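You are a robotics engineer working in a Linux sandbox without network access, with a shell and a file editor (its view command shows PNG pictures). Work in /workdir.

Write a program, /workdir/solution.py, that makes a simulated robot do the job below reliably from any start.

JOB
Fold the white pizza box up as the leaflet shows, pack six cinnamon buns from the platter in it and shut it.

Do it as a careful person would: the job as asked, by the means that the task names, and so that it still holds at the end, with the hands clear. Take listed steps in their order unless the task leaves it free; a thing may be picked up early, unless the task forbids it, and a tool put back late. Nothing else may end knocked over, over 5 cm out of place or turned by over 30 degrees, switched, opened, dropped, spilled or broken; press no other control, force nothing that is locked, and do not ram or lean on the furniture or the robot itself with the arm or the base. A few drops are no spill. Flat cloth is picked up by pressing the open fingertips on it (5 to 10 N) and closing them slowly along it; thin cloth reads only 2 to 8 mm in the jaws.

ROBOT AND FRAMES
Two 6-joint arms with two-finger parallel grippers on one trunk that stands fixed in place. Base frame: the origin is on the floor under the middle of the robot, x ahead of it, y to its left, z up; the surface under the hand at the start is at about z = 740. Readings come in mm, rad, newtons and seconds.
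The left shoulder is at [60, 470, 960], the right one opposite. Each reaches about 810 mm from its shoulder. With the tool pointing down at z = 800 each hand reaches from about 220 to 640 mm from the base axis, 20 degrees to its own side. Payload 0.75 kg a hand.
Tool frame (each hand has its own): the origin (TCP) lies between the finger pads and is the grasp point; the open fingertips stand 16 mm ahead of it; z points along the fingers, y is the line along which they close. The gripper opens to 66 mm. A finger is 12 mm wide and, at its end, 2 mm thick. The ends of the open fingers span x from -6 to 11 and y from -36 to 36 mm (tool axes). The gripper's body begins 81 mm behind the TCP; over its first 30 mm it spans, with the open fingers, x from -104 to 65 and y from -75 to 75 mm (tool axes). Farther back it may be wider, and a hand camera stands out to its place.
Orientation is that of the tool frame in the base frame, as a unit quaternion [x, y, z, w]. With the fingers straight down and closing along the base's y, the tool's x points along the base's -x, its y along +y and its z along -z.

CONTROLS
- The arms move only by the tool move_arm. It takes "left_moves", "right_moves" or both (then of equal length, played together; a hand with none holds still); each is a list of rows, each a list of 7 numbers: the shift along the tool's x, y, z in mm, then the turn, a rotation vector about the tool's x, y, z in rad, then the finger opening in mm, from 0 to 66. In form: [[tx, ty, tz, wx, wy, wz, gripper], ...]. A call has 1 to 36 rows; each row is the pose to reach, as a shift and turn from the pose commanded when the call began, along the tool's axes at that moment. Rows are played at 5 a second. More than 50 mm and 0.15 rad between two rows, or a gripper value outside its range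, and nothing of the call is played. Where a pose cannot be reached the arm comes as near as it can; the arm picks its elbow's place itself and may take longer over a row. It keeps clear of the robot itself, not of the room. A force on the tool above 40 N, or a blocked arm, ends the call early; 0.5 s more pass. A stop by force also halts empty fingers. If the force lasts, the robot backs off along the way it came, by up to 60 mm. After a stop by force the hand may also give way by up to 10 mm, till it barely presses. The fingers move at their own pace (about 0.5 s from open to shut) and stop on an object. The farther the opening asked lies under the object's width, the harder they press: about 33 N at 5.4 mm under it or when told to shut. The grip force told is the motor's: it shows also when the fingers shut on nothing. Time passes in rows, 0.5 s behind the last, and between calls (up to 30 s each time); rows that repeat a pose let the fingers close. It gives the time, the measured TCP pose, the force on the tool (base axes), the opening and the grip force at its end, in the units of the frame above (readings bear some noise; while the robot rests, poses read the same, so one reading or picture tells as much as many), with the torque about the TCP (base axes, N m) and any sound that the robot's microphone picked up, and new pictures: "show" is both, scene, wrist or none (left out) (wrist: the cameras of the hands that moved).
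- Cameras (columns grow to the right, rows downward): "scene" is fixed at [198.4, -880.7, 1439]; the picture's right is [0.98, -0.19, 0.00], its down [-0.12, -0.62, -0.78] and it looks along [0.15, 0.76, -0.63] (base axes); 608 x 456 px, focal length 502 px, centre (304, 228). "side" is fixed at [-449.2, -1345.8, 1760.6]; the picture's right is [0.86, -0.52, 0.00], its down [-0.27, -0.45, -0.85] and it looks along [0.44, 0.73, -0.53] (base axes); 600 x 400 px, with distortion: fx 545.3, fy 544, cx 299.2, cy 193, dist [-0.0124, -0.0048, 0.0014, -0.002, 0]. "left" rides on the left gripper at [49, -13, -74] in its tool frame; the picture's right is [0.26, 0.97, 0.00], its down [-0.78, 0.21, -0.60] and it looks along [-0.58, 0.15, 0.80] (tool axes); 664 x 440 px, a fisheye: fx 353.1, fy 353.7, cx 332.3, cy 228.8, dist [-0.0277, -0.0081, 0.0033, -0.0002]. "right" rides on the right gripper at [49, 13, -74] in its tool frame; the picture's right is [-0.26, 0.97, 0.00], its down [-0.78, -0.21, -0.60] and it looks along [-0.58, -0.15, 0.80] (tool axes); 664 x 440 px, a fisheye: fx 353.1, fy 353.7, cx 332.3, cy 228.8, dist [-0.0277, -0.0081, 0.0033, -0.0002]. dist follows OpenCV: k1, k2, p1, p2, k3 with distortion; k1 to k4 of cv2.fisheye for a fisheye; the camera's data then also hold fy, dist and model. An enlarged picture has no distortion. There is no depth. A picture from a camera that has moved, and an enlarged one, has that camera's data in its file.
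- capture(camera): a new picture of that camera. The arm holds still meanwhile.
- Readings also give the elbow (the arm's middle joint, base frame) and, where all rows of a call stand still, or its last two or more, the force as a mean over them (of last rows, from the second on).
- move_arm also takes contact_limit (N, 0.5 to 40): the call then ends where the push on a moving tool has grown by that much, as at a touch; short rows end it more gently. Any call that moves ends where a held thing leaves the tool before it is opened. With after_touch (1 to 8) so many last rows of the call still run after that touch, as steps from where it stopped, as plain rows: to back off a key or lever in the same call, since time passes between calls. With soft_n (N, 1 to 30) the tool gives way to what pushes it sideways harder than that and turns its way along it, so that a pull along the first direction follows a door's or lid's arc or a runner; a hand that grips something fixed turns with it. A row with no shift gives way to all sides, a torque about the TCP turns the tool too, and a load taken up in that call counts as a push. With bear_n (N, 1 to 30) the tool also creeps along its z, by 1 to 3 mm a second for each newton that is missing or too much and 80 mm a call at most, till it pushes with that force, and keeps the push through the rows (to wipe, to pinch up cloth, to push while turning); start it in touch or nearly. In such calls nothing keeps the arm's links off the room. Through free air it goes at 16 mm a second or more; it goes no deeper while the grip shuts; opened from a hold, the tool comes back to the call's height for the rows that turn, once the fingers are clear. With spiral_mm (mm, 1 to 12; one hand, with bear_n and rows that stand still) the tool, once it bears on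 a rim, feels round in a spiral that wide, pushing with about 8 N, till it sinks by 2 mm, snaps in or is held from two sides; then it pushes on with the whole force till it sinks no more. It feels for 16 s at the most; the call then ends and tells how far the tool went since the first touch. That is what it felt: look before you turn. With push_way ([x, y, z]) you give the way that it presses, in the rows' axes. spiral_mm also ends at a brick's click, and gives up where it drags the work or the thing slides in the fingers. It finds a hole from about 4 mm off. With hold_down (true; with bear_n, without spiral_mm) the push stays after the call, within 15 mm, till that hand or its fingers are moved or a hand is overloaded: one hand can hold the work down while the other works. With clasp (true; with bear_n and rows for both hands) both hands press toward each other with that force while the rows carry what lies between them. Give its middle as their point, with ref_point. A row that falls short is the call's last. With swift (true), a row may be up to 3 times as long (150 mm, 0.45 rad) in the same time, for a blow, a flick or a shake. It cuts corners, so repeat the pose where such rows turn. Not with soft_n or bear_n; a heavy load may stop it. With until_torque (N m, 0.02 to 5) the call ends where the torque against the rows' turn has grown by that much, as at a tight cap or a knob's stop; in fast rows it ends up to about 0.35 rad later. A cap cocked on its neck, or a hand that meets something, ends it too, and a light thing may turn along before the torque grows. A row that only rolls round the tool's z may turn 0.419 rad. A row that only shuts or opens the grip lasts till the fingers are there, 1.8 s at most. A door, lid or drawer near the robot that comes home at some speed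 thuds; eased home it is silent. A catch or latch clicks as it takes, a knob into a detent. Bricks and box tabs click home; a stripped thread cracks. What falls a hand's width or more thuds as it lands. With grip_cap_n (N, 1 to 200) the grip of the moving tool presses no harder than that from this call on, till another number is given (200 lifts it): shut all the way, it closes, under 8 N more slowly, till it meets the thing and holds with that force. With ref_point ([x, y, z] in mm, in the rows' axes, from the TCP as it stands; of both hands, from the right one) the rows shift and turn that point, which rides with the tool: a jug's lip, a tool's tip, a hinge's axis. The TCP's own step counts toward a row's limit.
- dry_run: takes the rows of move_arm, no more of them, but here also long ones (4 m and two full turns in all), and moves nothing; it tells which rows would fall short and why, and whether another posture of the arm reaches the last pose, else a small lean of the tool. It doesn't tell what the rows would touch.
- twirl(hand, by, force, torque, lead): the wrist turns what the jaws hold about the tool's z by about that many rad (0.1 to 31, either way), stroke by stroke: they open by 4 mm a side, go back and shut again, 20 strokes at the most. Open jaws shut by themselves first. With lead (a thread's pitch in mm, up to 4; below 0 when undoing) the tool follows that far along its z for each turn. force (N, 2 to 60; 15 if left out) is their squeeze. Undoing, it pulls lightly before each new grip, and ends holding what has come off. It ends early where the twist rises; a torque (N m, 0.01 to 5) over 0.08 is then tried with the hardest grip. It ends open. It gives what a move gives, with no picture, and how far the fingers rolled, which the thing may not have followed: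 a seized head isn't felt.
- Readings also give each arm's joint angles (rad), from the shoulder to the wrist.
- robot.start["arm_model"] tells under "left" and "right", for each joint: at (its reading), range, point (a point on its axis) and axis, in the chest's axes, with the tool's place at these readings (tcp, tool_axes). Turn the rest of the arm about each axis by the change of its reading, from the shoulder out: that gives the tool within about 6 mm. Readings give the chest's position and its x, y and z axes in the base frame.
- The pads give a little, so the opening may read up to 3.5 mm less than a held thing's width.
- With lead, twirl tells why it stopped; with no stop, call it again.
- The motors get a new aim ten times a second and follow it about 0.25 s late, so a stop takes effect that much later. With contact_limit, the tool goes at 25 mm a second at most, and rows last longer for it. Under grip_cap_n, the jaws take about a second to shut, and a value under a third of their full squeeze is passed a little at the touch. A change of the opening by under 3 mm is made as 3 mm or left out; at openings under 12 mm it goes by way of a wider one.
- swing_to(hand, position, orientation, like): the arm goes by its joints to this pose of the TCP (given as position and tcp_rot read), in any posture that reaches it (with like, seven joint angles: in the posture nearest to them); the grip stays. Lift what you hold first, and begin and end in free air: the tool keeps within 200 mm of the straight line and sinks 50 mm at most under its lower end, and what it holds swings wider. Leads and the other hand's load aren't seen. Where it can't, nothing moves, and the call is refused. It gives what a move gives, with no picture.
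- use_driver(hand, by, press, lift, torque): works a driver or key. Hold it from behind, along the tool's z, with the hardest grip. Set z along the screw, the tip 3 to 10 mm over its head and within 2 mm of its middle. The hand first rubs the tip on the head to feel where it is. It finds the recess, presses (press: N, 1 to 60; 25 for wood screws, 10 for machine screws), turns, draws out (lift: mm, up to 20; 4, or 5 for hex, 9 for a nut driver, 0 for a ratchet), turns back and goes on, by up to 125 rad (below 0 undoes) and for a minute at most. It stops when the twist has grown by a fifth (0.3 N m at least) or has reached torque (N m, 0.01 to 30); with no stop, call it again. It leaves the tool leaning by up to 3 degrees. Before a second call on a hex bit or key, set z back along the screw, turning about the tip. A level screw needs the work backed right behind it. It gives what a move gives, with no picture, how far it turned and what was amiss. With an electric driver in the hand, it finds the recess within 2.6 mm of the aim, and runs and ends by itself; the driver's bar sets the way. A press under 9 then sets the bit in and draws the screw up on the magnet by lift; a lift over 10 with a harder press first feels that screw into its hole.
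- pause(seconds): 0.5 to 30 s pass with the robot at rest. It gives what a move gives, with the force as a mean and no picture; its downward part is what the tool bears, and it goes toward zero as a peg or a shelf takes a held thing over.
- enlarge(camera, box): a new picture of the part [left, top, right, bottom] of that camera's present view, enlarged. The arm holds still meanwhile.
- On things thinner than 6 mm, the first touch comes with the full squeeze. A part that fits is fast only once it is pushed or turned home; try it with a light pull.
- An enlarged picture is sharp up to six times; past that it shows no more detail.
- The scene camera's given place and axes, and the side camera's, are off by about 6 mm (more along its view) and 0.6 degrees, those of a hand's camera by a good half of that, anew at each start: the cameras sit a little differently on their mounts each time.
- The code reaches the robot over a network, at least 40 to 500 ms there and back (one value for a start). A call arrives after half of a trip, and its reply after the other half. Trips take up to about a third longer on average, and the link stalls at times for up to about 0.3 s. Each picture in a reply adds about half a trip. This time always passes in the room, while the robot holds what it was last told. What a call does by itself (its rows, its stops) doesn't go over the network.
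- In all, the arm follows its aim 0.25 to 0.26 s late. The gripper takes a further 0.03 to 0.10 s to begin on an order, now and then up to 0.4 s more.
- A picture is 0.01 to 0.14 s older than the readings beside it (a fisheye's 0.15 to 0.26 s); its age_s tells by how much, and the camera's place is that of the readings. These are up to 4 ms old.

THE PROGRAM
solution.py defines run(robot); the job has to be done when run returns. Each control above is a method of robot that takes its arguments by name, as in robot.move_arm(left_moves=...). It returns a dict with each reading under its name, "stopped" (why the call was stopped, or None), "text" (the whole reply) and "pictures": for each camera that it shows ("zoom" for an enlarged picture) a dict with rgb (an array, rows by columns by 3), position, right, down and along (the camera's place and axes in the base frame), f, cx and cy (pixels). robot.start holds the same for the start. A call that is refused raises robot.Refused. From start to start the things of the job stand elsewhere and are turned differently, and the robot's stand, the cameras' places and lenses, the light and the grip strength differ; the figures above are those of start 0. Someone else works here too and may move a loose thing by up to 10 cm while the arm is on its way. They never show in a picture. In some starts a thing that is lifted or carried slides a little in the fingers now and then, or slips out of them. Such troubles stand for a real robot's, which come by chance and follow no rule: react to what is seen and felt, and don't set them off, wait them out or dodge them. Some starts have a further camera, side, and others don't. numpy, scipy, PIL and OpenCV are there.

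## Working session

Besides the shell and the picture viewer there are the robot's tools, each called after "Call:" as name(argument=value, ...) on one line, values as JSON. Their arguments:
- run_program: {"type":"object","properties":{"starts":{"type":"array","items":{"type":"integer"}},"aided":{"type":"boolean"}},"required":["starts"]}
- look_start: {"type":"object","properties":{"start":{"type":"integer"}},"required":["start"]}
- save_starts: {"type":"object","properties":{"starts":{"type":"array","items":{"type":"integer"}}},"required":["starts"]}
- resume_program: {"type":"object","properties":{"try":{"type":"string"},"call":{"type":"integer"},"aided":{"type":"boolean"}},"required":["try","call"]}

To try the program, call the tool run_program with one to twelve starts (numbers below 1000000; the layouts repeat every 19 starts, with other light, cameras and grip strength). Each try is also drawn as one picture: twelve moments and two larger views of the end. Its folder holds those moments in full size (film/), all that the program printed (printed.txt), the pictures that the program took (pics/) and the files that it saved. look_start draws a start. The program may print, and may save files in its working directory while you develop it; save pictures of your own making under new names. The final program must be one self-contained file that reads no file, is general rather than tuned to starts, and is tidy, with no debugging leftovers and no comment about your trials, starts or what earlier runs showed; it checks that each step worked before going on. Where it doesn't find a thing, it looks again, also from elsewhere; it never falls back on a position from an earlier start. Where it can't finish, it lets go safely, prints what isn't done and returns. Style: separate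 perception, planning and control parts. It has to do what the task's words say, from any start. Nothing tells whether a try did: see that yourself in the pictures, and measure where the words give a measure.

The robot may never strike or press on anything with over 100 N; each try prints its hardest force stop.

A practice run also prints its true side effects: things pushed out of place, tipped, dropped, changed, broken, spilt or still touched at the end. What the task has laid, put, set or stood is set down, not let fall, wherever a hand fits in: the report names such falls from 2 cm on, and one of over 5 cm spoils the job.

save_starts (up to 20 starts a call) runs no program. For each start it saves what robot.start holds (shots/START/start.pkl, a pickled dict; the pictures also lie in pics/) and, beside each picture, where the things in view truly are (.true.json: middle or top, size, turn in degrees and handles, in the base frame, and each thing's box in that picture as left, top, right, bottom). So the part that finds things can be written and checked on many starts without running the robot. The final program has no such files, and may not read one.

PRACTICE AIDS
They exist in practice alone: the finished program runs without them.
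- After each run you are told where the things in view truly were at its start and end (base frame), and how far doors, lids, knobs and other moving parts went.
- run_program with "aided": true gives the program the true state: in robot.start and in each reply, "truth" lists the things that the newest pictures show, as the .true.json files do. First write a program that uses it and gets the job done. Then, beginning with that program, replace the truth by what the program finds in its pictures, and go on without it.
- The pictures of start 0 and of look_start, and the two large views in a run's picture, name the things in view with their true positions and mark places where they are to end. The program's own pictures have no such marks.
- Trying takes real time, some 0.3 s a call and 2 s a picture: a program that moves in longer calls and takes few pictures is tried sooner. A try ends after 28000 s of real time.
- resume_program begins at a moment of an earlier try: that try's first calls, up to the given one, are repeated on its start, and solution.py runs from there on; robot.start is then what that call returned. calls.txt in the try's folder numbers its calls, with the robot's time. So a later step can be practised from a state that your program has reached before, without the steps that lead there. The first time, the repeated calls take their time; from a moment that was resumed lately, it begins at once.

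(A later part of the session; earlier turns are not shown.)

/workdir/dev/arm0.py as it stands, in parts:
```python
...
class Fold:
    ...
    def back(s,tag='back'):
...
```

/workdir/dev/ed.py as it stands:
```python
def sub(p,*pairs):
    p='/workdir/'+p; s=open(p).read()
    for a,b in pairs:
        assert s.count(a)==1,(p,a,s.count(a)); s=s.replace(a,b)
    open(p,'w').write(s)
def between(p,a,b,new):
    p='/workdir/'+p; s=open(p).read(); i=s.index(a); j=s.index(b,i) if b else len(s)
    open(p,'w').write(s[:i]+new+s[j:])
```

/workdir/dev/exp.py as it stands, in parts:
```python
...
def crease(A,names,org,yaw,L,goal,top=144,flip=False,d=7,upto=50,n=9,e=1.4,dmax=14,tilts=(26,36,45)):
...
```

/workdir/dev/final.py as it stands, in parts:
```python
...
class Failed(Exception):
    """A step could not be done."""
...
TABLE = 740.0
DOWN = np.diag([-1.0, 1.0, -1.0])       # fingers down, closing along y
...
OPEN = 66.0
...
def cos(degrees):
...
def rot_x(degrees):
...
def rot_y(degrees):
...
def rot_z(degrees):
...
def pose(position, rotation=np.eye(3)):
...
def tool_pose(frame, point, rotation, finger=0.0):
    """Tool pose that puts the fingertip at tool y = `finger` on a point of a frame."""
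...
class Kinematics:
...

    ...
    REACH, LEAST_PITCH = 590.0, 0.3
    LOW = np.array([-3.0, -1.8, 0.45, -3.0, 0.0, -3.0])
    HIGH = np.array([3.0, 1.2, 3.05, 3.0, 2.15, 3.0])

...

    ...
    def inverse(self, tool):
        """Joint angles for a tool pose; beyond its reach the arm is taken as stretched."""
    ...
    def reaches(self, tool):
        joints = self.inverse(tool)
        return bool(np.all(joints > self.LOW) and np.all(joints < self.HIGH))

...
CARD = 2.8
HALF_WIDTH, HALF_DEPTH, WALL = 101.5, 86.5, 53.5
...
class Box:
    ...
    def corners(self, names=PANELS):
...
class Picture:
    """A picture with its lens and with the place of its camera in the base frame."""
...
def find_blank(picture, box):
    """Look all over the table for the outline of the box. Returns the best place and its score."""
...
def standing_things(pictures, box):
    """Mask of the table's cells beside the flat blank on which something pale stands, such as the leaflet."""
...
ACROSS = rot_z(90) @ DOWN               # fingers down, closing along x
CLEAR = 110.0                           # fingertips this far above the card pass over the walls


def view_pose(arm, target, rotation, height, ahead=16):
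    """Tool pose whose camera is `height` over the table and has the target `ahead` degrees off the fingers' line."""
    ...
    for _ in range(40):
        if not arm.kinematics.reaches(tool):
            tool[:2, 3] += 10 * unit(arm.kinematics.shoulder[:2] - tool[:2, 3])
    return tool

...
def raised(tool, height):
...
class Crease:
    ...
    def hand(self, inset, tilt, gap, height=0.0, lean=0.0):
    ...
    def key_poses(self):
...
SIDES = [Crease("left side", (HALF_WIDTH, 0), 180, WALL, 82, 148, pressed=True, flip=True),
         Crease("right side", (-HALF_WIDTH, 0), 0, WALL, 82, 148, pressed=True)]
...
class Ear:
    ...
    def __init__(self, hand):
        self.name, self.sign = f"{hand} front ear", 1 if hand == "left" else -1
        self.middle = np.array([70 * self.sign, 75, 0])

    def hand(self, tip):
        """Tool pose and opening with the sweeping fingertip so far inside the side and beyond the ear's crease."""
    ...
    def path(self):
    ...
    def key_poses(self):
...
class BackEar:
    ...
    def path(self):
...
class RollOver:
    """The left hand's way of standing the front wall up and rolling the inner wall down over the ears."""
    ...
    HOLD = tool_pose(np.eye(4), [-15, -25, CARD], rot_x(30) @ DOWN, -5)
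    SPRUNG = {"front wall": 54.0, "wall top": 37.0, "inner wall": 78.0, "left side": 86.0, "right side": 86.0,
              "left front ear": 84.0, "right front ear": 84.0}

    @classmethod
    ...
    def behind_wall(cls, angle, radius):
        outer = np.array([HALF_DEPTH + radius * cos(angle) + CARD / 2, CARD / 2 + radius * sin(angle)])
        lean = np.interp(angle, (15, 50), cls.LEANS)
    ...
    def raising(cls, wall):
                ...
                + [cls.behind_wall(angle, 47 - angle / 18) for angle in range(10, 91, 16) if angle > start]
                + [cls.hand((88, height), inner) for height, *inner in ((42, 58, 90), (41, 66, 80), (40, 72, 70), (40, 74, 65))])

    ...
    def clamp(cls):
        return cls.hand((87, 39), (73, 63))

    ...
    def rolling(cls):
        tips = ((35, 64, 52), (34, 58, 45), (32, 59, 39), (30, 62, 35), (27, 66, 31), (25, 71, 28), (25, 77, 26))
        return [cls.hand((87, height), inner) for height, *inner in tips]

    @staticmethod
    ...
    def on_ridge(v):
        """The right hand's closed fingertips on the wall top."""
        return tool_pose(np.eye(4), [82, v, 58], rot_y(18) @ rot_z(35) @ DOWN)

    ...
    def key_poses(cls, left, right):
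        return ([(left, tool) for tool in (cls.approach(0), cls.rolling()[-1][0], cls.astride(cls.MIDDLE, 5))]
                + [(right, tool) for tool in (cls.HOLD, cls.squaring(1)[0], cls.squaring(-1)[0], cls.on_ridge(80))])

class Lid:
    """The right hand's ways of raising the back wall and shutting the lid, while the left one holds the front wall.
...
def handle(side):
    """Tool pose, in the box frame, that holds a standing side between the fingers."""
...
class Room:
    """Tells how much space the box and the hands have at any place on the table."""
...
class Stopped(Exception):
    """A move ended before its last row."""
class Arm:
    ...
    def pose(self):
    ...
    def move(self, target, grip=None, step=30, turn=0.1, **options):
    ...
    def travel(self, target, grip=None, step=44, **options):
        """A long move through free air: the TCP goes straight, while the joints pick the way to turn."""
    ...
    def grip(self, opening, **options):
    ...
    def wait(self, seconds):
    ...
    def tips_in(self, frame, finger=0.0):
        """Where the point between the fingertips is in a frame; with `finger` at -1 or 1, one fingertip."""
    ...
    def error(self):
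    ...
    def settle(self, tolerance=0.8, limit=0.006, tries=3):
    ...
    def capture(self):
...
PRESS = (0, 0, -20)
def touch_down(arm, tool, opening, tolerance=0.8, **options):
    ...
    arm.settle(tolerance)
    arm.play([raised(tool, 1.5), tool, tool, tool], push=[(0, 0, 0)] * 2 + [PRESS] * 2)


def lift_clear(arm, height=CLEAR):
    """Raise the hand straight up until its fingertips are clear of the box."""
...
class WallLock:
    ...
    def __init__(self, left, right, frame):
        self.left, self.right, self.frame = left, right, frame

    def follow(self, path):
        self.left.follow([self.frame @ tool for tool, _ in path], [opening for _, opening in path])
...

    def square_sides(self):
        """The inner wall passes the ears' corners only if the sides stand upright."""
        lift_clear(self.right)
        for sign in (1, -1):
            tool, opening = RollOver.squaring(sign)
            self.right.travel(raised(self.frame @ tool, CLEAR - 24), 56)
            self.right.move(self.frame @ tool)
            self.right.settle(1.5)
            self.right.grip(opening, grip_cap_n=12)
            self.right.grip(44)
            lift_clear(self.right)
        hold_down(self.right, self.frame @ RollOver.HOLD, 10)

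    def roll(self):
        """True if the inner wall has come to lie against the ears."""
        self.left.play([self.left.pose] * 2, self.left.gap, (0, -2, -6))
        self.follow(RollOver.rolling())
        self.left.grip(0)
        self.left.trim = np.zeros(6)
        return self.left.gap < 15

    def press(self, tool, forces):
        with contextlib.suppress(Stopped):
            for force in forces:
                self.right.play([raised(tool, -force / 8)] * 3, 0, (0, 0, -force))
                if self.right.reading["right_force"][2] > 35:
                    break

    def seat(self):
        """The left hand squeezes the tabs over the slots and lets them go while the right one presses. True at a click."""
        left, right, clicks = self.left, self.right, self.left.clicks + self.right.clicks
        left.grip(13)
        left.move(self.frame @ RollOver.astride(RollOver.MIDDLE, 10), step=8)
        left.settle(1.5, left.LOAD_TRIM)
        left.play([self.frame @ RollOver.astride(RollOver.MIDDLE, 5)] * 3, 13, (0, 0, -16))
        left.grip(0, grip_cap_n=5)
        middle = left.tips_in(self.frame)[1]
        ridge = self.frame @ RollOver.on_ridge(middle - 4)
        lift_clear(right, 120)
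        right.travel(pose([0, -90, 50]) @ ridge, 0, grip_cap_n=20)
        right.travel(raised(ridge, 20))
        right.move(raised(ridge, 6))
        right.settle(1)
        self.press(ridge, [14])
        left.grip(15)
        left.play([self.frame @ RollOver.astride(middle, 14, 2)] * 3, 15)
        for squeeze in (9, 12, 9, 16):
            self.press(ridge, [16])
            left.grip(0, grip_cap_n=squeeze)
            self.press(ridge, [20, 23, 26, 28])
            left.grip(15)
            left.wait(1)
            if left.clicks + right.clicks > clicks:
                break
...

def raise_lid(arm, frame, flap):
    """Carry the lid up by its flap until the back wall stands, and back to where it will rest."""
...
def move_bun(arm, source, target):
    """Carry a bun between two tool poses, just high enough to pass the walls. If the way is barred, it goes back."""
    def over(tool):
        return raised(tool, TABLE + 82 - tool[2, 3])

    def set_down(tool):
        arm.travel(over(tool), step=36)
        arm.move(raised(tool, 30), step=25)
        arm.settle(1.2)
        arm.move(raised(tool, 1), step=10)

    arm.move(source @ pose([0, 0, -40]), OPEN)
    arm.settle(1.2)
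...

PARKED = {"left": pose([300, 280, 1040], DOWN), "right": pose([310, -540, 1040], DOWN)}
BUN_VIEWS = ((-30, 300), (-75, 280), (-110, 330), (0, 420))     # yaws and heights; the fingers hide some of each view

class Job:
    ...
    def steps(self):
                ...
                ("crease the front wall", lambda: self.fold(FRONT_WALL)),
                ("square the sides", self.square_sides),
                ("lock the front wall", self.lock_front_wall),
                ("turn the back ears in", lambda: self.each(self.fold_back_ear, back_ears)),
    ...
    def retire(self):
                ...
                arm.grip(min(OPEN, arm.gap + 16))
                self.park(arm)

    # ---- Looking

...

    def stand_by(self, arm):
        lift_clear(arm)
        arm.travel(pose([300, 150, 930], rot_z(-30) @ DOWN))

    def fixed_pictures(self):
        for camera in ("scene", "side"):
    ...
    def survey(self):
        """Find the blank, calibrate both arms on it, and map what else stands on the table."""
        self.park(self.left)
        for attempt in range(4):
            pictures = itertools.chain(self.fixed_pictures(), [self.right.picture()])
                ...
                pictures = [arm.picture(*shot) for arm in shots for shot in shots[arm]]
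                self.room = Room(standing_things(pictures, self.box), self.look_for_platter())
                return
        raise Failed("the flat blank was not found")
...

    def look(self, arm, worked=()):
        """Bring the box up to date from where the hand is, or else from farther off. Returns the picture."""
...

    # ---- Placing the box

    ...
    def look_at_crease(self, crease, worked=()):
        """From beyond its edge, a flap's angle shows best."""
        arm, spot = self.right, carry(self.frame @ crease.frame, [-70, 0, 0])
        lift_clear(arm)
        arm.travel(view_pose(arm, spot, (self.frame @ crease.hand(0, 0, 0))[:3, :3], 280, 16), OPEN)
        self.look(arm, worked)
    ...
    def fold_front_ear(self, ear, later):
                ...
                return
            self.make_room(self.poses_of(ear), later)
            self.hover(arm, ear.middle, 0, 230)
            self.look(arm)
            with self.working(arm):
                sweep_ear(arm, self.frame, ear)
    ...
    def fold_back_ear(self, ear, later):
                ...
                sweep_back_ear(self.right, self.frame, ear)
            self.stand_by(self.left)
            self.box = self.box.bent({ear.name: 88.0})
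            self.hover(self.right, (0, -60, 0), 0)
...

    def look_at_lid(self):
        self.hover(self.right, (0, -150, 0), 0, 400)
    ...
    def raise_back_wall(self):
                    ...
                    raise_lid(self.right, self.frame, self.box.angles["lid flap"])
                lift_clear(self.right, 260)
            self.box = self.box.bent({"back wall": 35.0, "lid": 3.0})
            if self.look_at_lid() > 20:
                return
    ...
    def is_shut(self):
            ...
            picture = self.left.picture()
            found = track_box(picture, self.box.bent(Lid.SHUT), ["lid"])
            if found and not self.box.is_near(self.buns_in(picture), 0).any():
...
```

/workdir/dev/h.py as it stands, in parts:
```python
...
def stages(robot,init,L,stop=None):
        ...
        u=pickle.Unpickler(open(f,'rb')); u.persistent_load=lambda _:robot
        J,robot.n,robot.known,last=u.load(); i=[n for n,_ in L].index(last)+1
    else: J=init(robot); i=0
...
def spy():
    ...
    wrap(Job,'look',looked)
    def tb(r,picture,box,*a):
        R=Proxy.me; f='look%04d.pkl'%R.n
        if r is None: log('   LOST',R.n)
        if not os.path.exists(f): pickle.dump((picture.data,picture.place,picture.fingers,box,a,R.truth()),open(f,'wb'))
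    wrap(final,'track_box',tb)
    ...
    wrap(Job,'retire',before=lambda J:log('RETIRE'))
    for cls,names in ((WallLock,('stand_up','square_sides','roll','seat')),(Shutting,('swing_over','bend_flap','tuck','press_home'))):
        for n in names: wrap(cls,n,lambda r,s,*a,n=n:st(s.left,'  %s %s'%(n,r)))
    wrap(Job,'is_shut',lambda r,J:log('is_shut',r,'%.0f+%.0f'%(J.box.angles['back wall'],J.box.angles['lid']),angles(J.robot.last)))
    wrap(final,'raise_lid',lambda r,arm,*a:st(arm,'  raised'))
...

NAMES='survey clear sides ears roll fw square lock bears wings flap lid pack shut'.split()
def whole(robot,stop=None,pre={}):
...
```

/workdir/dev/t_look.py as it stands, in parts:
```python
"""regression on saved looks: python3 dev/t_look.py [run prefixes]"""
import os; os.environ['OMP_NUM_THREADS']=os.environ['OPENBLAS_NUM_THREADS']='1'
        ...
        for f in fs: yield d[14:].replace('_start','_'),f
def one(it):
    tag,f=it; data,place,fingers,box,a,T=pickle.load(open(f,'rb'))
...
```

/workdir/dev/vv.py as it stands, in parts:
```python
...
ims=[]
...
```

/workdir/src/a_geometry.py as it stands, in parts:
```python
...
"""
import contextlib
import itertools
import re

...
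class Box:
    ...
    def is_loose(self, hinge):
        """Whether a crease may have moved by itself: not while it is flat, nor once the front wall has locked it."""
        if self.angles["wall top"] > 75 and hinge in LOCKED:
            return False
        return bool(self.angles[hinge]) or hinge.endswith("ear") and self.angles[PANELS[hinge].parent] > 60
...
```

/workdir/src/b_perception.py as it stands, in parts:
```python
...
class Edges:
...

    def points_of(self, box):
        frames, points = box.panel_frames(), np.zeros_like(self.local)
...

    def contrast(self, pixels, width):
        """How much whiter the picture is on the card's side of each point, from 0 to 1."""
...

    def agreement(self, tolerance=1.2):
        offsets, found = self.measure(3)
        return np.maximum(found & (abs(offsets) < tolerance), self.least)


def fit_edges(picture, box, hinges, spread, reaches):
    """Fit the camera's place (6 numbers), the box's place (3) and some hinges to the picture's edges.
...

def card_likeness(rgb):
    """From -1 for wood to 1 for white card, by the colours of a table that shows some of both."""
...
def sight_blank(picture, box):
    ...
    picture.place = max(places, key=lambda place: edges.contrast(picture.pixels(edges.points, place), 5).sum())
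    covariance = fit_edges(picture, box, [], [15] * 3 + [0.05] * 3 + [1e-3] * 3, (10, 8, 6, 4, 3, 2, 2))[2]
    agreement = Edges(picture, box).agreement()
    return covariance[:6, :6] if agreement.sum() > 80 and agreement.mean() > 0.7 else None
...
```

```bash
cd /workdir && cat dev/v.py && python3 - <<'E'
import sys; sys.path.insert(0,'dev')
from ed import *
between('src/b_perception.py','    def points_of(self, box):','    def contrast(self','''    def shifts(self, frames, place):
        """How far the points would move along their normals, with these panel frames and this place of the camera."""
        points = np.zeros_like(self.local)
        for name in set(self.owners):
            points[self.owners == name] = carry(frames[name], self.local[self.owners == name])
        return np.sum((self.picture.pixels(points, place) - self.pixels) * self.normals, 1)

''')
between('src/b_perception.py','def fit_edges(','def card_likeness','''def fit_edges(pictures, box, hinges, spread, reaches):
    """Fit each camera's place (6 numbers), the box's place (3) and some hinges to the pictures' edges.

    `spread` is how far each number may be off. The pictures take the fitted places. Returns the box and the covariance.
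    """
    places, spread = [picture.place for picture in pictures], np.asarray(spread, float)

    def state(change):
        twists, (x, y, yaw, *turns) = np.split(change * spread, [6 * len(places)])
        angles = {name: box.angles[name] + turn for name, turn in zip(hinges, turns)}
        return (box.moved(box.x + x, box.y + y, box.yaw + yaw).bent(angles),
                [place @ from_twist(twist) for place, twist in zip(places, twists.reshape(-1, 6))])

    def shifts(views, change):
        moved, cameras = state(change)
        frames = moved.panel_frames()
        return np.concatenate([edges.shifts(frames, camera) for edges, camera in zip(views, cameras)])

    fitted, change, information = box, np.zeros(len(spread)), np.eye(len(spread))
    for reach in reaches:
        views = [Edges(picture, fitted) for picture in pictures]
        offsets, found = np.hstack([edges.measure(reach) for edges in views])
        slopes = np.stack([shifts(views, change + 0.01 * axis) / 0.01 for axis in np.eye(len(change))], 1)
        step, scale = np.zeros(len(change)), max(0.4, reach / 4)
        for _ in range(5):
            weights = found / (scale ** 2 + (slopes @ step - offsets) ** 2) / 4
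            information = slopes.T @ (slopes * weights[:, None]) + np.eye(len(change))
            step = np.linalg.solve(information, slopes.T @ (weights * offsets) - change)
        change = change + step
        fitted, cameras = state(change)
        for picture, camera in zip(pictures, cameras):
            picture.place = camera
    return fitted, np.linalg.inv(information) * np.outer(spread, spread)


def search_place(pictures, box, names, shift, turn, count=8):
    """The place near the given one at which the named panels best match the pictures."""
    shifts = np.array(list(itertools.product(*[np.linspace(-shift, shift, 2 * count + 1)] * 2, [0])))
    yaws = box.yaw + np.linspace(-turn, turn, 2 * count + 1)
    scores = np.zeros((len(yaws), len(shifts)))
    for picture in pictures:
        edges = Edges(picture, box, names)
        local = carry(np.linalg.inv(box.frame), edges.points)
        width = max(2.0, 0.7 * shift / count * picture.lens[0] / np.linalg.norm(box.frame[:3, 3] - picture.place[:3, 3]))
        scores += [edges.contrast(picture.pixels(carry(on_table(box.x, box.y, yaw), local) + shifts[:, None]), width).sum(1)
                   for yaw in yaws]
    row, column = np.unravel_index(scores.argmax(), scores.shape)
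    return box.moved(box.x + shifts[column, 0], box.y + shifts[column, 1], yaws[row])


def search_angle(pictures, box, hinge):
    """The box with the angle of this hinge that best matches the pictures."""
    def score(angle, width):
        views = [Edges(picture, box.bent({hinge: angle}), hanging_on([hinge])) for picture in pictures]
        return sum(np.sum(np.maximum(edges.contrast(edges.pixels, width), edges.contrast(edges.pixels, 2)) - 0.4)
                   for edges in views)

    rough = sorted(range(0, 113, 4), key=lambda angle: -score(angle, 5))[:2]
    best = max({angle + step for angle in rough for step in range(-2, 3)}, key=lambda angle: score(angle, 2))
    return box.bent({hinge: best}) if score(best, 2) > 3 else box


def fit_box(pictures, box, worked):
    """Fit the box's place and angles from a rough start. Returns the box, its frame, and each panel's agreeing points."""
    places = [picture.place for picture in pictures]
    spread = ([1.0] * 3 + [0.002] * 3) * len(pictures) + [8, 8, 2]
    doubtful = [PANELS[name].parent for name in worked if name.endswith("front ear")] + list(worked)
    for _ in range(2):
        for hinge in doubtful:
            box = search_angle(pictures, box, hinge)
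        loose = [name for name in HINGES if name in worked or box.is_loose(name)]
        box = fit_edges(pictures, box, loose, spread + [4] * len(loose), (6, 5, 4, 3, 2))[0]
        views = [Edges(picture, box) for picture in pictures]
        votes = {name: np.concatenate([edges.agreement[edges.owners == name] for edges in views]) for name in PANELS}
        doubtful = [name for name in loose if name in worked or len(votes[name]) > 5 and votes[name].mean() < 0.35]
        frame = places[0] @ np.linalg.inv(pictures[0].place) @ box.frame
        for picture, place in zip(pictures, places):
            picture.place = place
        if not doubtful:
            break
    return box, frame, votes


def track_box(pictures, box, worked=(), shift=20, turn=5):
    """The box as the pictures show it, given roughly where it is; None if they don't match.

    The hinges named in `worked` may have any angle and have to be in sight. Beside the box comes the
    frame in which the hand that took the first picture will meet it.
    """
    starts = [box]
    for names in ([name for name in PANELS if name not in hanging_on(worked)], PANELS)[:1 + bool(worked)]:
        start = search_place(pictures, box, names, shift, turn)
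        if all(np.hypot(start.x - other.x, start.y - other.y) + 2 * abs(start.yaw - other.yaw) > 5 for other in starts):
            starts.append(start)
    box, frame, votes = max((fit_box(pictures, start, worked) for start in starts),
                            key=lambda fit: np.sum(np.concatenate(list(fit[2].values())) - 0.5))
    agreement = np.concatenate(list(votes.values()))
    seen = all(sum(votes[name].sum() for name in hanging_on([hinge])) > 5 for hinge in worked)
    return (box, frame) if seen and agreement.sum() > 45 and agreement.mean() > 0.68 else None


''')
sub('src/b_perception.py',
('''    def agreement(self, tolerance=1.2):
        offsets, found = self.measure(3)
        return np.maximum(found & (abs(offsets) < tolerance), self.least)
''','''    @functools.cached_property
    def agreement(self):
        offsets, found = self.measure(3)
        return np.maximum(found & (abs(offsets) < 1.2), self.least)
'''),
('''fit_edges(picture, box, [], [15] * 3 + [0.05] * 3 + [1e-3] * 3, (10, 8, 6, 4, 3, 2, 2))[2]
    agreement = Edges(picture, box).agreement()''','''fit_edges([picture], box, [], [15] * 3 + [0.05] * 3 + [1e-3] * 3, (10, 8, 6, 4, 3, 2, 2))[1]
    agreement = Edges(picture, box).agreement'''))
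sub('src/a_geometry.py',('import contextlib\n','import contextlib\nimport functools\n'),
('''        """Whether a crease may have moved by itself: not while it is flat, nor once the front wall has locked it."""
        if self.angles["wall top"] > 75 and hinge in LOCKED:
''','''        """Whether to look for a change in a crease: not while it is flat, nor once the inner wall is rolled over it.

        The wall top is too narrow to tell its angle by sight.
        """
        if hinge == "wall top" or hinge in LOCKED and self.angles["wall top"] > 50:
'''))
E
```

```text
"""replay saved looks: python3 dev/v.py RUN n n n  -> /tmp/m.png (fit green/red, truth blue)"""
import sys,pickle,glob,time; sys.path.insert(0,'/workdir/dev')
from final import *
from PIL import Image
short=lambda n:''.join(w[0] for w in n.split())
def replay(f,draw=True):
    data,place,fingers,box,a,T=pickle.load(open(f,'rb')); a=tuple([list(x[0])[:1] if len(x) and isinstance(x[0],dict) else x for x in a[:1]])+a[1:]; p=Picture(data,place,fingers); t=time.time(); r=track_box(p,box,*a); t=time.time()-t
    b=r[0] if r else box; T=T or box
    txt='%s %.1fs %s d%.0f,%.0f,%.0f z%.1f '%(f[-8:-4],t,'' if r else 'LOST',b.x-T.x,b.y-T.y,b.yaw-T.yaw,r[1][2,3]-740 if r else 0)+' '.join('%s %.0f/%.0f'%(short(n),b.angles[n],T.angles[n]) for n in HINGES if abs(b.angles[n]-T.angles[n])>3.5)
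    if not draw: return txt,None
    if r: p.place=b.frame@np.linalg.inv(r[1])@place
    E=Edges(p,b); ag=E.agreement(); im=np.ascontiguousarray(data['rgb']).copy()
    for q,g in zip(E.pixels,ag): cv2.circle(im,(int(q[0]*16),int(q[1]*16)),22,(0,200,0) if g==1 else (0,0,255) if g else (255,0,0),-1,cv2.LINE_AA,4)
    return txt+' n%d %.2f'%(len(ag),ag.mean()),im
if __name__=='__main__':
    run=glob.glob('/workdir/runs/%s*'%sys.argv[1])[0]
    if len(sys.argv)==2:
        for f in sorted(glob.glob(run+'/look*.pkl')): print(replay(f,False)[0])
        sys.exit()
    ims=[]
    for n in sys.argv[2:]:
        txt,im=replay(glob.glob(run+'/lo*%s.pkl'%n.zfill(3))[0]); print(txt); ims.append(im)
    if len(ims)%2 and len(ims)>1: ims.append(ims[0]*0)
    Image.fromarray(np.vstack([np.hstack(ims[i:i+2]) for i in range(0,len(ims),2)])).save('/tmp/m.png')
```

```bash
cd /workdir && python3 - <<'E'
import sys; sys.path.insert(0,'dev')
from ed import *
# ---- planning
sub('src/c_planning.py',
('''        if not arm.kinematics.reaches(tool):
            tool[:2, 3]''','''        if not arm.kinematics.reaches(tool):
            tool[:2, 3]'''),
('''CLEAR = 110.0                           # fingertips this far above the card pass over the walls
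''','''CLEAR = 110.0                           # fingertips this far above the card pass over the walls
PARKED = {"left": pose([340, 200, 1030], rot_x(-38) @ rot_z(-90) @ DOWN),       # its camera overlooks the box
          "right": pose([310, -540, 1040], DOWN)}
'''),
('''    SPRUNG = {"front wall": 54.0, "wall top": 37.0, "inner wall": 78.0, "left side": 86.0, "right side": 86.0,
              "left front ear": 84.0, "right front ear": 84.0}
''','''    ROLLED, RIDGE = {**LOCKED, "wall top": 58.0, "inner wall": 121.0, "left side": 88.0, "right side": 88.0}, 80.5

    @staticmethod
    def sprung(box):
        """The box after the wall has sprung back. The wall top keeps a bend if the inner wall has ever been down."""
        return box.bent({"front wall": 54.0, "wall top": 31.0 if box.angles["wall top"] > 25 else 6.0, "inner wall": 82.0,
                         "left side": 82.0, "right side": 82.0, "left front ear": 86.0, "right front ear": 86.0})
'''),
('''outer = np.array([HALF_DEPTH + radius * cos(angle) + CARD / 2,''','''outer = np.array([HALF_DEPTH + 1 + radius * cos(angle) + CARD / 2,'''),
('''[cls.hand((88, height), inner) for height, *inner in ((42,''','''[cls.hand((89, height), inner) for height, *inner in ((42,'''),
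('''cls.hand((87, 39), (73, 63))''','''cls.hand((88.3, 39), (74, 63))'''),
('''        tips = ((35, 64, 52), (34, 58, 45), (32, 59, 39), (30, 62, 35), (27, 66, 31), (25, 71, 28), (25, 77, 26))
        return [cls.hand((87, height), inner) for height, *inner in tips]
''','''        """The inner fingertip slides away from the ridge as it presses, and so draws the wall top over."""
        tips = ((31, 64, 52), (27, 60, 46), (23, 57, 40), (21, 57, 34), (20, 60, 29), (19, 65, 24), (19, 71, 21), (19, 77, 20))
        return [cls.hand((86.5, height), inner) for height, *inner in tips]
'''),
('''        """The right hand's closed fingertips on the wall top."""
        return tool_pose(np.eye(4), [82, v, 58], rot_y(18) @ rot_z(35) @ DOWN)''','''        """The right hand's closed fingertips on the wall top, with their edges across it."""
        return tool_pose(np.eye(4), [80, v, 58], rot_y(18) @ ACROSS)'''),
('cls.on_ridge(80))','cls.on_ridge(cls.RIDGE))'))
sub('src/a_geometry.py',('''        joints = self.inverse(tool)
        return bool(np.all(joints > self.LOW) and np.all(joints < self.HIGH))''','''        joints = self.inverse(tool)
        return bool(np.all(joints > self.LOW) and np.all(joints < self.HIGH))'''),
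('LOW = np.array([-3.0, -1.8, 0.45,','LOW = np.array([-3.0, -1.8, 0.65,'))
# ---- control
sub('src/d_control.py',
('''    arm.play([raised(tool, 1.5), tool, tool, tool], push=[(0, 0, 0)] * 2 + [PRESS] * 2)
''','''    arm.play([raised(tool, 1.5), tool, tool, tool], push=[(0, 0, 0)] * 2 + [PRESS] * 2)
    if arm.pose[2, 3] > tool[2, 3] + 3.5:
        raise Stopped("the fingers came down on something else")
'''),
('''        return raised(tool, TABLE + 82 - tool[2, 3])''','''        return raised(tool, TABLE + 104 - tool[2, 3])'''),
('''        arm.move(raised(tool, 30), step=25)
        arm.settle(1.2)
''','''        arm.move(raised(tool, 30), step=25)
        arm.settle(1.2)
        if arm.error() > 9:
            raise Stopped("something is in the bun's way")
'''),
('Carry a bun between two tool poses, just high enough to pass the walls.','Carry a bun between two tool poses, over the walls.'))
between('src/d_control.py','''    def roll(self):''','def raise_lid','''    def roll(self):
        """True if the inner wall has come to lie against the ears. Each go that is stopped eases the next."""
        self.left.play([self.left.pose] * 2, self.left.gap, (0, -2, -6))
        for _ in range(3):
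            self.left.trim = np.zeros(6)
            with contextlib.suppress(Stopped):
                self.follow(RollOver.rolling())
                self.left.grip(0)
                if self.left.gap < 15:
                    return True
        return False

    def astride(self, height, lean=0.0):
        return self.frame @ RollOver.astride(self.middle, height, lean)

    def steady(self):
        """The left hand holds the doubled wall lightly and presses its fingertips on the base."""
        self.left.trim = np.zeros(6)
        self.left.grip(13)
        self.left.move(self.astride(10), step=8)
        self.left.settle(1.5, self.left.LOAD_TRIM)
        self.left.play([self.astride(5)] * 3, 13, (0, 0, -16))
        self.left.grip(0, grip_cap_n=5)
        self.middle = self.left.tips_in(self.frame)[1]

    def press(self, tool, forces):
        with contextlib.suppress(Stopped):
            for force in forces:
                self.right.play([raised(tool, -force / 8)] * 3, 0, (0, 0, -force))
                if self.right.reading["right_force"][2] > 35:
                    break

    def click_home(self, ridge):
        """The left hand squeezes the tabs over the slots and lets them go while the right one presses."""
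        left, clicks = self.left, self.left.clicks + self.right.clicks
        left.grip(15)
        left.trim = np.zeros(6)
        left.play([self.astride(14, 2)] * 3, 15)
        for squeeze in (9, 12, 16):
            self.press(ridge, [16])
            left.grip(0, grip_cap_n=squeeze)
            self.press(ridge, [20, 23, 26, 28])
            left.grip(15)
            left.wait(1)
            if left.clicks + self.right.clicks > clicks:
                return True
        self.steady()
        return False

    def seat(self, ridge):
        """Press the tabs into their slots. True at a click. Fingertips that miss the ridge sink too low."""
        right, aside = self.right, pose([0, -90, 50]) @ ridge
        right.travel(aside, 0, grip_cap_n=20)
        right.travel(raised(ridge, 20))
        right.move(raised(ridge, 6))
        right.settle(1)
        self.press(ridge, [14])
        clicked = right.pose[2, 3] > ridge[2, 3] - 5 and self.click_home(ridge)
        right.move(raised(ridge, 20))
        right.travel(aside)
        return clicked

    def let_go(self):
        """The left hand ends wide open, so that a wall that springs back doesn't cling to it."""
        self.left.trim = np.zeros(6)
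        self.left.grip(OPEN)


''')
sub('src/d_control.py',('''        self.left, self.right, self.frame = left, right, frame

    def follow''','''        self.left, self.right, self.frame, self.middle = left, right, frame, RollOver.MIDDLE

    def follow'''))
# ---- job
sub('src/e_job.py',
('''PARKED = {"left": pose([300, 280, 1040], DOWN), "right": pose([310, -540, 1040], DOWN)}
''',''),
('''    def stand_by(self, arm):
        lift_clear(arm)
        arm.travel(pose([300, 150, 930], rot_z(-30) @ DOWN))

''',''),
('''                self.park(arm)
            if self.calibrate_on(shots):''','''                self.park(arm)
            shots[self.left].append(self.left.capture())
            if self.calibrate_on(shots):'''),
('''                self.room = Room(standing_things(pictures, self.box), self.look_for_platter())
                return''','''                self.room = Room(standing_things(pictures, self.box), self.look_for_platter())
                return self.park(self.left)'''),
('''            self.stand_by(self.left)
            self.box = self.box.bent({ear.name: 88.0})''','''            self.park(self.left)
            self.box = self.box.bent({ear.name: 88.0})'''),
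('''        """From beyond its edge, a flap's angle shows best."""
        arm, spot = self.right, carry(self.frame @ crease.frame, [-70, 0, 0])
        lift_clear(arm)
        arm.travel(view_pose(arm, spot, (self.frame @ crease.hand(0, 0, 0))[:3, :3], 280, 16), OPEN)''','''        """The hand is turned as it will work, so that its own errors are the same in both."""
        arm, tool = self.right, self.frame @ crease.hand(0, 0, 0)
        lift_clear(arm)
        arm.travel(view_pose(arm, tool[:3, 3], tool[:3, :3], 280, 22), OPEN)'''),
('''            self.make_room(self.poses_of(ear), later)
            self.hover(arm, ear.middle, 0, 230)
            self.look(arm)
''','''            if self.box.angles[ear.name] < 30 and self.box.angles[ear.side.name] < 76:
                self.fold(ear.side)
            self.make_room(self.poses_of(ear), later)
            self.hover(arm, ear.middle, 0, 230)
            self.look(arm)
'''),
('''                lift_clear(self.right, 260)
            self.box = self.box.bent({"back wall": 35.0''','''                lift_clear(self.right, 260)
            self.park(self.left)
            self.box = self.box.bent({"back wall": 35.0'''),
('track_box(picture, self.box.bent(Lid.SHUT), ["lid"])','track_box([picture], self.box.bent(Lid.SHUT), ["lid"])'))
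sub('src/c_planning.py',('''        self.middle = np.array([70 * self.sign, 75, 0])''','''        self.middle, self.side = np.array([70 * self.sign, 75, 0]), SIDES[hand == "right"]'''))
between('src/e_job.py','    def look(self, arm','    # ---- Placing','''    def pictures(self, arm):
        """The hand's picture. The right one's comes with the left one's, if that hand is parked."""
        parked = np.linalg.norm(self.left.pose[:3, 3] - PARKED["left"][:3, 3]) < 20
        return [arm.picture()] + ([self.left.picture()] if arm is self.right and parked else [])

    def look(self, arm, worked=()):
        """Bring the box up to date from where the hand is, or else from farther off. Returns the hand's picture."""
        pictures = self.pictures(arm)
        found = track_box(pictures, self.box, worked)
        spot = self.box.moved(0, 0, 0).corners(worked or ["base"]).mean(0) * [0.7, 0.7, 0]
        for share, yaw, height in ((1, None, 320), (0, None, 420), (1, 0, 380), (0, 40 if arm is self.right else -100, 380)):
            if found is None:
                self.hover(arm, share * spot, yaw, height, 20)
                pictures = self.pictures(arm)
                found = (track_box(pictures, self.box, worked, 40, 12)
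                         or track_box(pictures, search_place(pictures, self.box, PANELS, 120, 24, 12), worked)
                         or track_box(pictures[:1], find_blank(pictures[0], self.box)[0], worked, 40, 12))
        if found is None:
            raise Failed("the box was lost from sight")
        self.box, self.frame = found
        return pictures[0]

''')
between('src/e_job.py','    def square_sides(self):','    def look_at_lid','''    def square_sides(self):
        for side in SIDES:
            if self.box.angles[side.name] < 80:
                self.make_room([(self.right, handle(side.name))])
                self.hover(self.right)
                self.look(self.right)
                with self.working(self.right):
                    square_side(self.right, side.name, self.frame)
                self.box = self.box.bent({side.name: max(self.box.angles[side.name], 82)})

    def roll_front_wall(self):
        """One go at the front wall, with both hands. True if its tabs clicked."""
        left, right = self.left, self.right
        hold_down(right, self.frame @ RollOver.HOLD, 10)
        left.travel(view_pose(left, carry(self.box.frame, [0, 110, 0]), rot_z(-70) @ DOWN, 240, 30), OPEN)
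        self.look(left)
        lock = WallLock(left, right, self.frame)
        try:
            lock.stand_up(self.box.angles["front wall"])
            lock.square_sides()
            if lock.roll():
                self.box = self.box.bent(RollOver.ROLLED)
                lock.steady()
                for shift in (0, 3, -3):
                    self.hover(right, (40, -20, 0))
                    self.look(right)
                    if lock.seat(self.frame @ RollOver.on_ridge(RollOver.RIDGE + shift)):
                        return True
        finally:
            lock.let_go()
        return False

    def lock_front_wall(self):
        for _ in range(6):
            self.square_sides()
            self.make_room(RollOver.key_poses(self.left, self.right))
            self.hover(self.right)
            self.look(self.right)
            clicked = False
            with self.working(self.left), self.working(self.right):
                clicked = self.roll_front_wall()
            self.park(self.left)
            self.box = self.box.bent(LOCKED) if clicked else RollOver.sprung(self.box)
            self.hover(self.right, (0, 20, 0), None, 320, 18)
            self.look(self.right, ["front wall"])
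            if abs(self.box.angles["front wall"] - 90) < 7:
                self.box = self.box.bent(LOCKED)
                return
        raise Failed("the front wall would not lock")

''')
sub('src/e_job.py',('''                ("square the sides", self.square_sides),
''',''))
# ---- dev tools
sub('dev/h.py',('''    def tb(r,picture,box,*a):''','''    def tb(r,pictures,box,*a):'''),
('pickle.dump((picture.data,picture.place,picture.fingers,box,a,R.truth()),open(f,\'wb\'))','pickle.dump(([(p.data,p.place,p.fingers) for p in pictures],box,a,R.truth()),open(f,\'wb\'))'),
("('stand_up','square_sides','roll','seat')","('stand_up','roll','steady','seat')"),
("NAMES='survey clear sides ears roll fw square lock","NAMES='survey clear sides ears roll fw lock"),
("    wrap(Job,'is_shut'","""    def pressed(r,s,tool,forces):
        T=s.right.robot.truth(); log('    press',forces[-1],'e%.0f,%.0f,%.0f'%tuple(s.right.pose[:3,3]-tool[:3,3]),'uvh %.0f,%.0f,%.1f'%tuple(s.right.tips_in(T.frame)),'F%.0f'%s.right.reading['right_force'][2],'L%.0f,%.0f'%tuple(s.left.tips_in(T.frame)[1:]),'g',s.left.gap,'wt %.0f iw %.0f'%(T.angles['wall top'],T.angles['inner wall']))
    wrap(WallLock,'press',pressed)
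    wrap(Job,'is_shut'"""),
("i=[n for n,_ in L].index(last)+1","i=[n for n,_ in L].index({'square':'fw'}.get(last,last))+1"))
open('dev/v.py','w').write('''"""replay saved looks: python3 dev/v.py RUN n n n  -> /tmp/m.png"""
import sys,pickle,glob,time; sys.path.insert(0,'/workdir/dev')
from final import *
from PIL import Image
short=lambda n:''.join(w[0] for w in n.split())
def load(f):
    x=pickle.load(open(f,'rb'))
    if len(x)==6:
        x=([x[:3]],)+x[3:]; b,T=x[1],x[3]
        if T is not None and b.angles['wall top']<75:
            w=31. if T.angles['wall top']>25 else 3.*(b.angles['inner wall']>0); b.angles['inner wall']=min(b.angles['inner wall']+b.angles['wall top']-w,84); b.angles['wall top']=w
    return ([Picture(*p) for p in x[0]],[p[0] for p in x[0]])+x[1:]
def replay(f,draw=True):
    ps,datas,box,a,T=load(f); t=time.time(); r=track_box(ps,box,*a); t=time.time()-t
    b=r[0] if r else (T or box); T=T or box
    txt='%s %.1fs %s d%.0f,%.0f,%.0f z%.1f '%(f[-8:-4],t,'' if r else 'LOST',b.x-T.x,b.y-T.y,b.yaw-T.yaw,r[1][2,3]-740 if r else 0)+' '.join('%s %.0f/%.0f'%(short(n),b.angles[n],T.angles[n]) for n in HINGES if abs(b.angles[n]-T.angles[n])>3.5)
    if not draw: return txt,None
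    b=fit_edges(ps,b,[],([1.]*3+[.002]*3)*len(ps)+([1e-3]*3 if r else [8,8,2]),(6,5,4,3,2))[0]; ims=[]
    for p,data in zip(ps,datas):
        E=Edges(p,b); ag=E.agreement; im=np.ascontiguousarray(data['rgb']).copy(); ims.append(im); txt+=' n%d %.2f'%(len(ag),ag.mean())
        for q,g in zip(E.pixels,ag): cv2.circle(im,(int(q[0]*16),int(q[1]*16)),16,(0,200,0) if g==1 else (0,0,255) if g else (255,0,0),-1,cv2.LINE_AA,4)
    return txt,ims
''')
sub('dev/vv.py',('ims.append(im)\n','ims+=im\n'))
between('dev/t_look.py',"def one(it)","if __name__","""from v import load
def one(it):
    tag,f=it; ps,_,box,a,T=load(f)
    if len(a)>1 or T is None: return None
    if os.environ.get('ONE'): ps=ps[:1]
    t=time.time(); r=track_box(ps,box,*a); t=time.time()-t
    return tag,os.path.basename(f)[2:-4].replace('ok',''),r and r[0],T,a[0] if a else (),t,'',r and r[1]
""")
E
python3 dev/build.py && python3 dev/vv.py 80_18:0398 80_18:0470 80_18:0540 80_5:0471 80_5:0544 80_5:0527 && python3 dev/t_plan.py 2>&1 | cut -c1-200
```

```text
0398 0.4s  d-3,-4,-1 z-0.5  n224 0.89
0470 0.3s  d-3,-4,-1 z-0.9 wt 3/9 iw 89/85 n119 0.93
0540 0.3s  d-3,-5,-1 z-1.0 wt 3/10 iw 90/85 n118 0.98
0471 0.4s  d9,0,-1 z0.7  n234 0.92
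0544 1.7s LOST d0,0,0 z0.0  n127 0.92
0527 2.3s  d9,-0,0 z-0.1 iw 81/84 n177 0.93
0 [330 -150 7] >d348,-180,7 ls >l402,-174,0 rs re >l342,-192,0 le roll fw >l330,-162,4 lock >l324,-156,0 lb >l390,-138,0 rb rw >l330,-198,0 lw flap >l324,-96,0 lid 3s
1 [468 -180 -5] rs >r402,-198,0 ls re le roll fw >l348,-168,-4 lock lb >l396,-126,0 rb lw rw flap >l330,-96,0 lid 2s
2 [433 -127 -2] rs >r396,-162,0 ls le re roll fw >l348,-168,-4 lock lb >l396,-126,0 rb lw rw flap >l324,-96,0 lid 2s
3 [350 -173 -12] >d372,-174,-12 ls >l414,-198,0 rs re >l348,-198,0 le roll fw >l330,-162,4 lock lb >l396,-126,0 rb lw rw flap >l324,-96,0 lid 2s
4 [439 -230 -9] rs >r384,-228,0 ls le re roll fw >l348,-168,-4 lock lb >l396,-126,0 rb lw rw flap >l324,-96,0 lid 2s
5 [394 -260 -22] >d402,-222,-22 rs:4 >r366,-204,-4 ls >r402,-252,-4 re >d336,-228,-4 le roll fw >l348,-168,-4 lock >l312,-102,0 lb >l390,-132,0 rb rw >l330,-198,0 lw flap >l312,-108,8 lid 3s
6 [343 -222 5] ls >l414,-198,0 rs re >l330,-198,0 le roll fw >l348,-168,-4 lock lb >l396,-126,0 rb rw lw flap >l324,-96,0 lid 2s
7 [452 -199 5] rs >r378,-282,0 ls le >l414,-216,0 re roll fw >l342,-162,0 lock lb >l396,-126,0 rb lw rw flap >l318,-102,4 lid 3s
8 [447 -191 -7] >d438,-222,-7 ls rs re le roll fw >l366,-174,-16 lock >l396,-126,0 lb rb lw rw flap >l372,-96,4 lid:-8 2s
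9 [333 -170 9] >d336,-240,9 ls >d426,-300,9 rs re >d318,-252,9 le >l330,-204,0 roll fw >l342,-168,0 lock lb >d396,-126,0 rb rw >r366,-198,0 lw flap >l324,-96,0 lid 2s
10 [454 -242 8] >d420,-216,8 rs ls re le roll fw >l348,-168,-4 lock lb >l396,-126,0 rb lw rw flap >l318,-102,4 lid 2s
11 [358 -183 16] >d336,-210,16 ls >l402,-210,0 rs re >l330,-204,0 le roll fw >l348,-168,-4 lock >l324,-66,0 lb >l390,-138,0 rb rw >l324,-198,0 lw flap >l324,-96,0 lid 3s
12 [437 -230 2] ls rs re le roll fw >l360,-174,-12 lock:3 >l396,-126,0 lb rb lw rw flap >l >l312,-108,4 lid 2s
13 [374 -222 0] >d390,-288,0 rs >d306,-204,0 ls le >d402,-252,0 re roll fw >d342,-162,0 lock >l300,-174,0 lb >d390,-132,0 rb rw >d330,-198,0 lw flap >l324,-96,0 lid 2s
14 [373 -169 -4] >d330,-204,-4 ls >d408,-222,-4 rs re >d318,-204,-4 le roll fw >l348,-168,-4 lock >l300,-144,0 lb >l384,-144,0 rb >r402,-264,0 rw lw flap >d324,-96,0 lid 2s
15 [472 -254 0] rs >r420,-240,0 ls re le roll fw >l342,-168,0 lock lb >l396,-126,0 rb lw rw flap >l312,-108,4 lid 2s
16 [428 -155 15] >d438,-234,15 rs ls re le roll fw >l348,-168,-4 lock lb >l396,-126,0 rb lw rw flap >l324,-96,0 lid 2s
17 [399 -274 -35] >d408,-276,-35 rs >r372,-276,0 ls >l336,-216,0 le >l408,-216,0 re roll fw >l348,-168,-4 lock lb >l396,-126,0 rb lw rw flap >l318,-102,4 lid 3s
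18 [512 -260 -10] rs >r438,-228,0 ls re le roll fw >l360,-168,0 lock:-3 lb >d432,-108,0 rb lw rw flap >d >l342,-102,4 lid:2 2s
```

```bash
cd /workdir && cat > solution.py <<'E'
import sys; sys.path.insert(0,'/workdir/dev')
from h import *
spy()
def run(robot): whole(robot,'ears')
E
```

```text
(no output)
```

Call:
run_program(starts=[2], aided=true)

```text
start 2: the program ran to its end; ended at 637 s after 340 calls; force stops 2, the hardest at 44 N; side effects: none; picture: runs/083_start2/film.png
truly, at the start (base frame, mm): white pizza box middle [433.0, -127.0, 741.0], turned 178.0 degrees; cinnamon bun middle [472.0, 235.0, 762.0], turned -147.0 degrees; white pizza box inside top [433.0, -128.0, 743.0], turned 178.0 degrees; cinnamon bun middle [456.0, 152.0, 762.0], turned -80.0 degrees; cinnamon bun middle [372.0, 168.0, 762.0], turned 146.0 degrees; cinnamon bun middle [539.0, 136.0, 762.0], turned 54.0 degrees; cinnamon bun middle [555.0, 219.0, 762.0], turned -13.0 degrees; cinnamon bun middle [388.0, 251.0, 762.0], turned 79.0 degrees; white pizza box right side middle [305.0, -123.0, 741.0], turned to 0.0 degrees (shut 90.0, open 0.0); white pizza box right front ear middle [308.0, -10.0, 741.0], turned to -0.0 degrees (shut 90.0, open 0.0); platter middle [464.0, 193.0, 745.0], turned -101.0 degrees; white pizza box front wall middle [436.0, -13.0, 741.0], turned to -0.0 degrees (shut 90.0, open 0.0); white pizza box right back ear middle [301.0, -235.0, 741.0], turned to 0.0 degrees (shut 90.0, open 0.0); white pizza box wall top middle [437.0, 17.0, 741.0], turned to -0.0 degrees (shut 90.0, open 0.0); white pizza box inner wall middle [438.0, 46.0, 741.0], turned to -0.0 degrees (shut 90.0, open 0.0); white pizza box back wall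 middle [429.0, -240.0, 741.0], turned to -0.0 degrees (shut 90.0, open 0.0)
truly, at the end (base frame, mm): white pizza box middle [414.0, -199.0, 742.0], turned 179.0 degrees; cinnamon bun middle [472.0, 235.0, 762.0], turned -147.0 degrees; white pizza box inside top [413.0, -201.0, 743.0], turned 179.0 degrees; cinnamon bun middle [456.0, 152.0, 762.0], turned -80.0 degrees; cinnamon bun middle [372.0, 168.0, 762.0], turned 146.0 degrees; cinnamon bun middle [539.0, 136.0, 762.0], turned 54.0 degrees; cinnamon bun middle [555.0, 219.0, 762.0], turned -13.0 degrees; cinnamon bun middle [388.0, 251.0, 762.0], turned 79.0 degrees; white pizza box right front ear middle [333.0, -107.0, 775.0], turned to 74.9 degrees (shut 90.0, open 0.0); white pizza box right side middle [304.0, -197.0, 767.0], turned to 72.2 degrees (shut 90.0, open 0.0); white pizza box front wall middle [416.0, -86.0, 742.0], turned to 0.0 degrees (shut 90.0, open 0.0); white pizza box wall top middle [417.0, -56.0, 742.0], turned to 0.9 degrees (shut 90.0, open 0.0); white pizza box left front ear middle [492.0, -108.0, 771.0], turned to 70.5 degrees (shut 90.0, open 0.0); white pizza box inner wall middle [417.0, -27.0, 742.0], turned to 0.1 degrees (shut 90.0, open 0.0); white pizza box right back ear middle [297.0, -309.0, 765.0], turned to -9.9 degrees (shut 90.0, open 0.0); white pizza box left side middle [518.0, -201.0, 768.0], turned to 83.9 degrees (shut 90.0, open 0.0)
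truly, parts that move: white pizza box right side turns from 90 (shut) to 0 (open) degrees: 0 at the start, 0 to 141.2 on the way, 72.2 at the end; white pizza box right front ear turns from 90 (shut) to 0 (open) degrees: -0 at the start, -13.8 to 84.8 on the way, 74.9 at the end; white pizza box front wall turns from 90 (shut) to 0 (open) degrees: -0 at the start, -0 to 0.1 on the way, 0 at the end; white pizza box right back ear turns from 90 (shut) to 0 (open) degrees: 0 at the start, -13.8 to 0 on the way, -9.9 at the end; white pizza box wall top turns from 90 (shut) to 0 (open) degrees: -0 at the start, -0 to 1 on the way, 0.9 at the end; white pizza box inner wall turns from 90 (shut) to 0 (open) degrees: -0 at the start, -0 to 0.1 on the way, 0.1 at the end; white pizza box back wall turns from 90 (shut) to 0 (open) degrees: -0 at the start, -0.5 to 0.1 on the way, 0 at the end; white pizza box left side turns from 90 (shut) to 0 (open) degrees: 0 at the start, 0 to 145.7 on the way, 83.9 at the end
```

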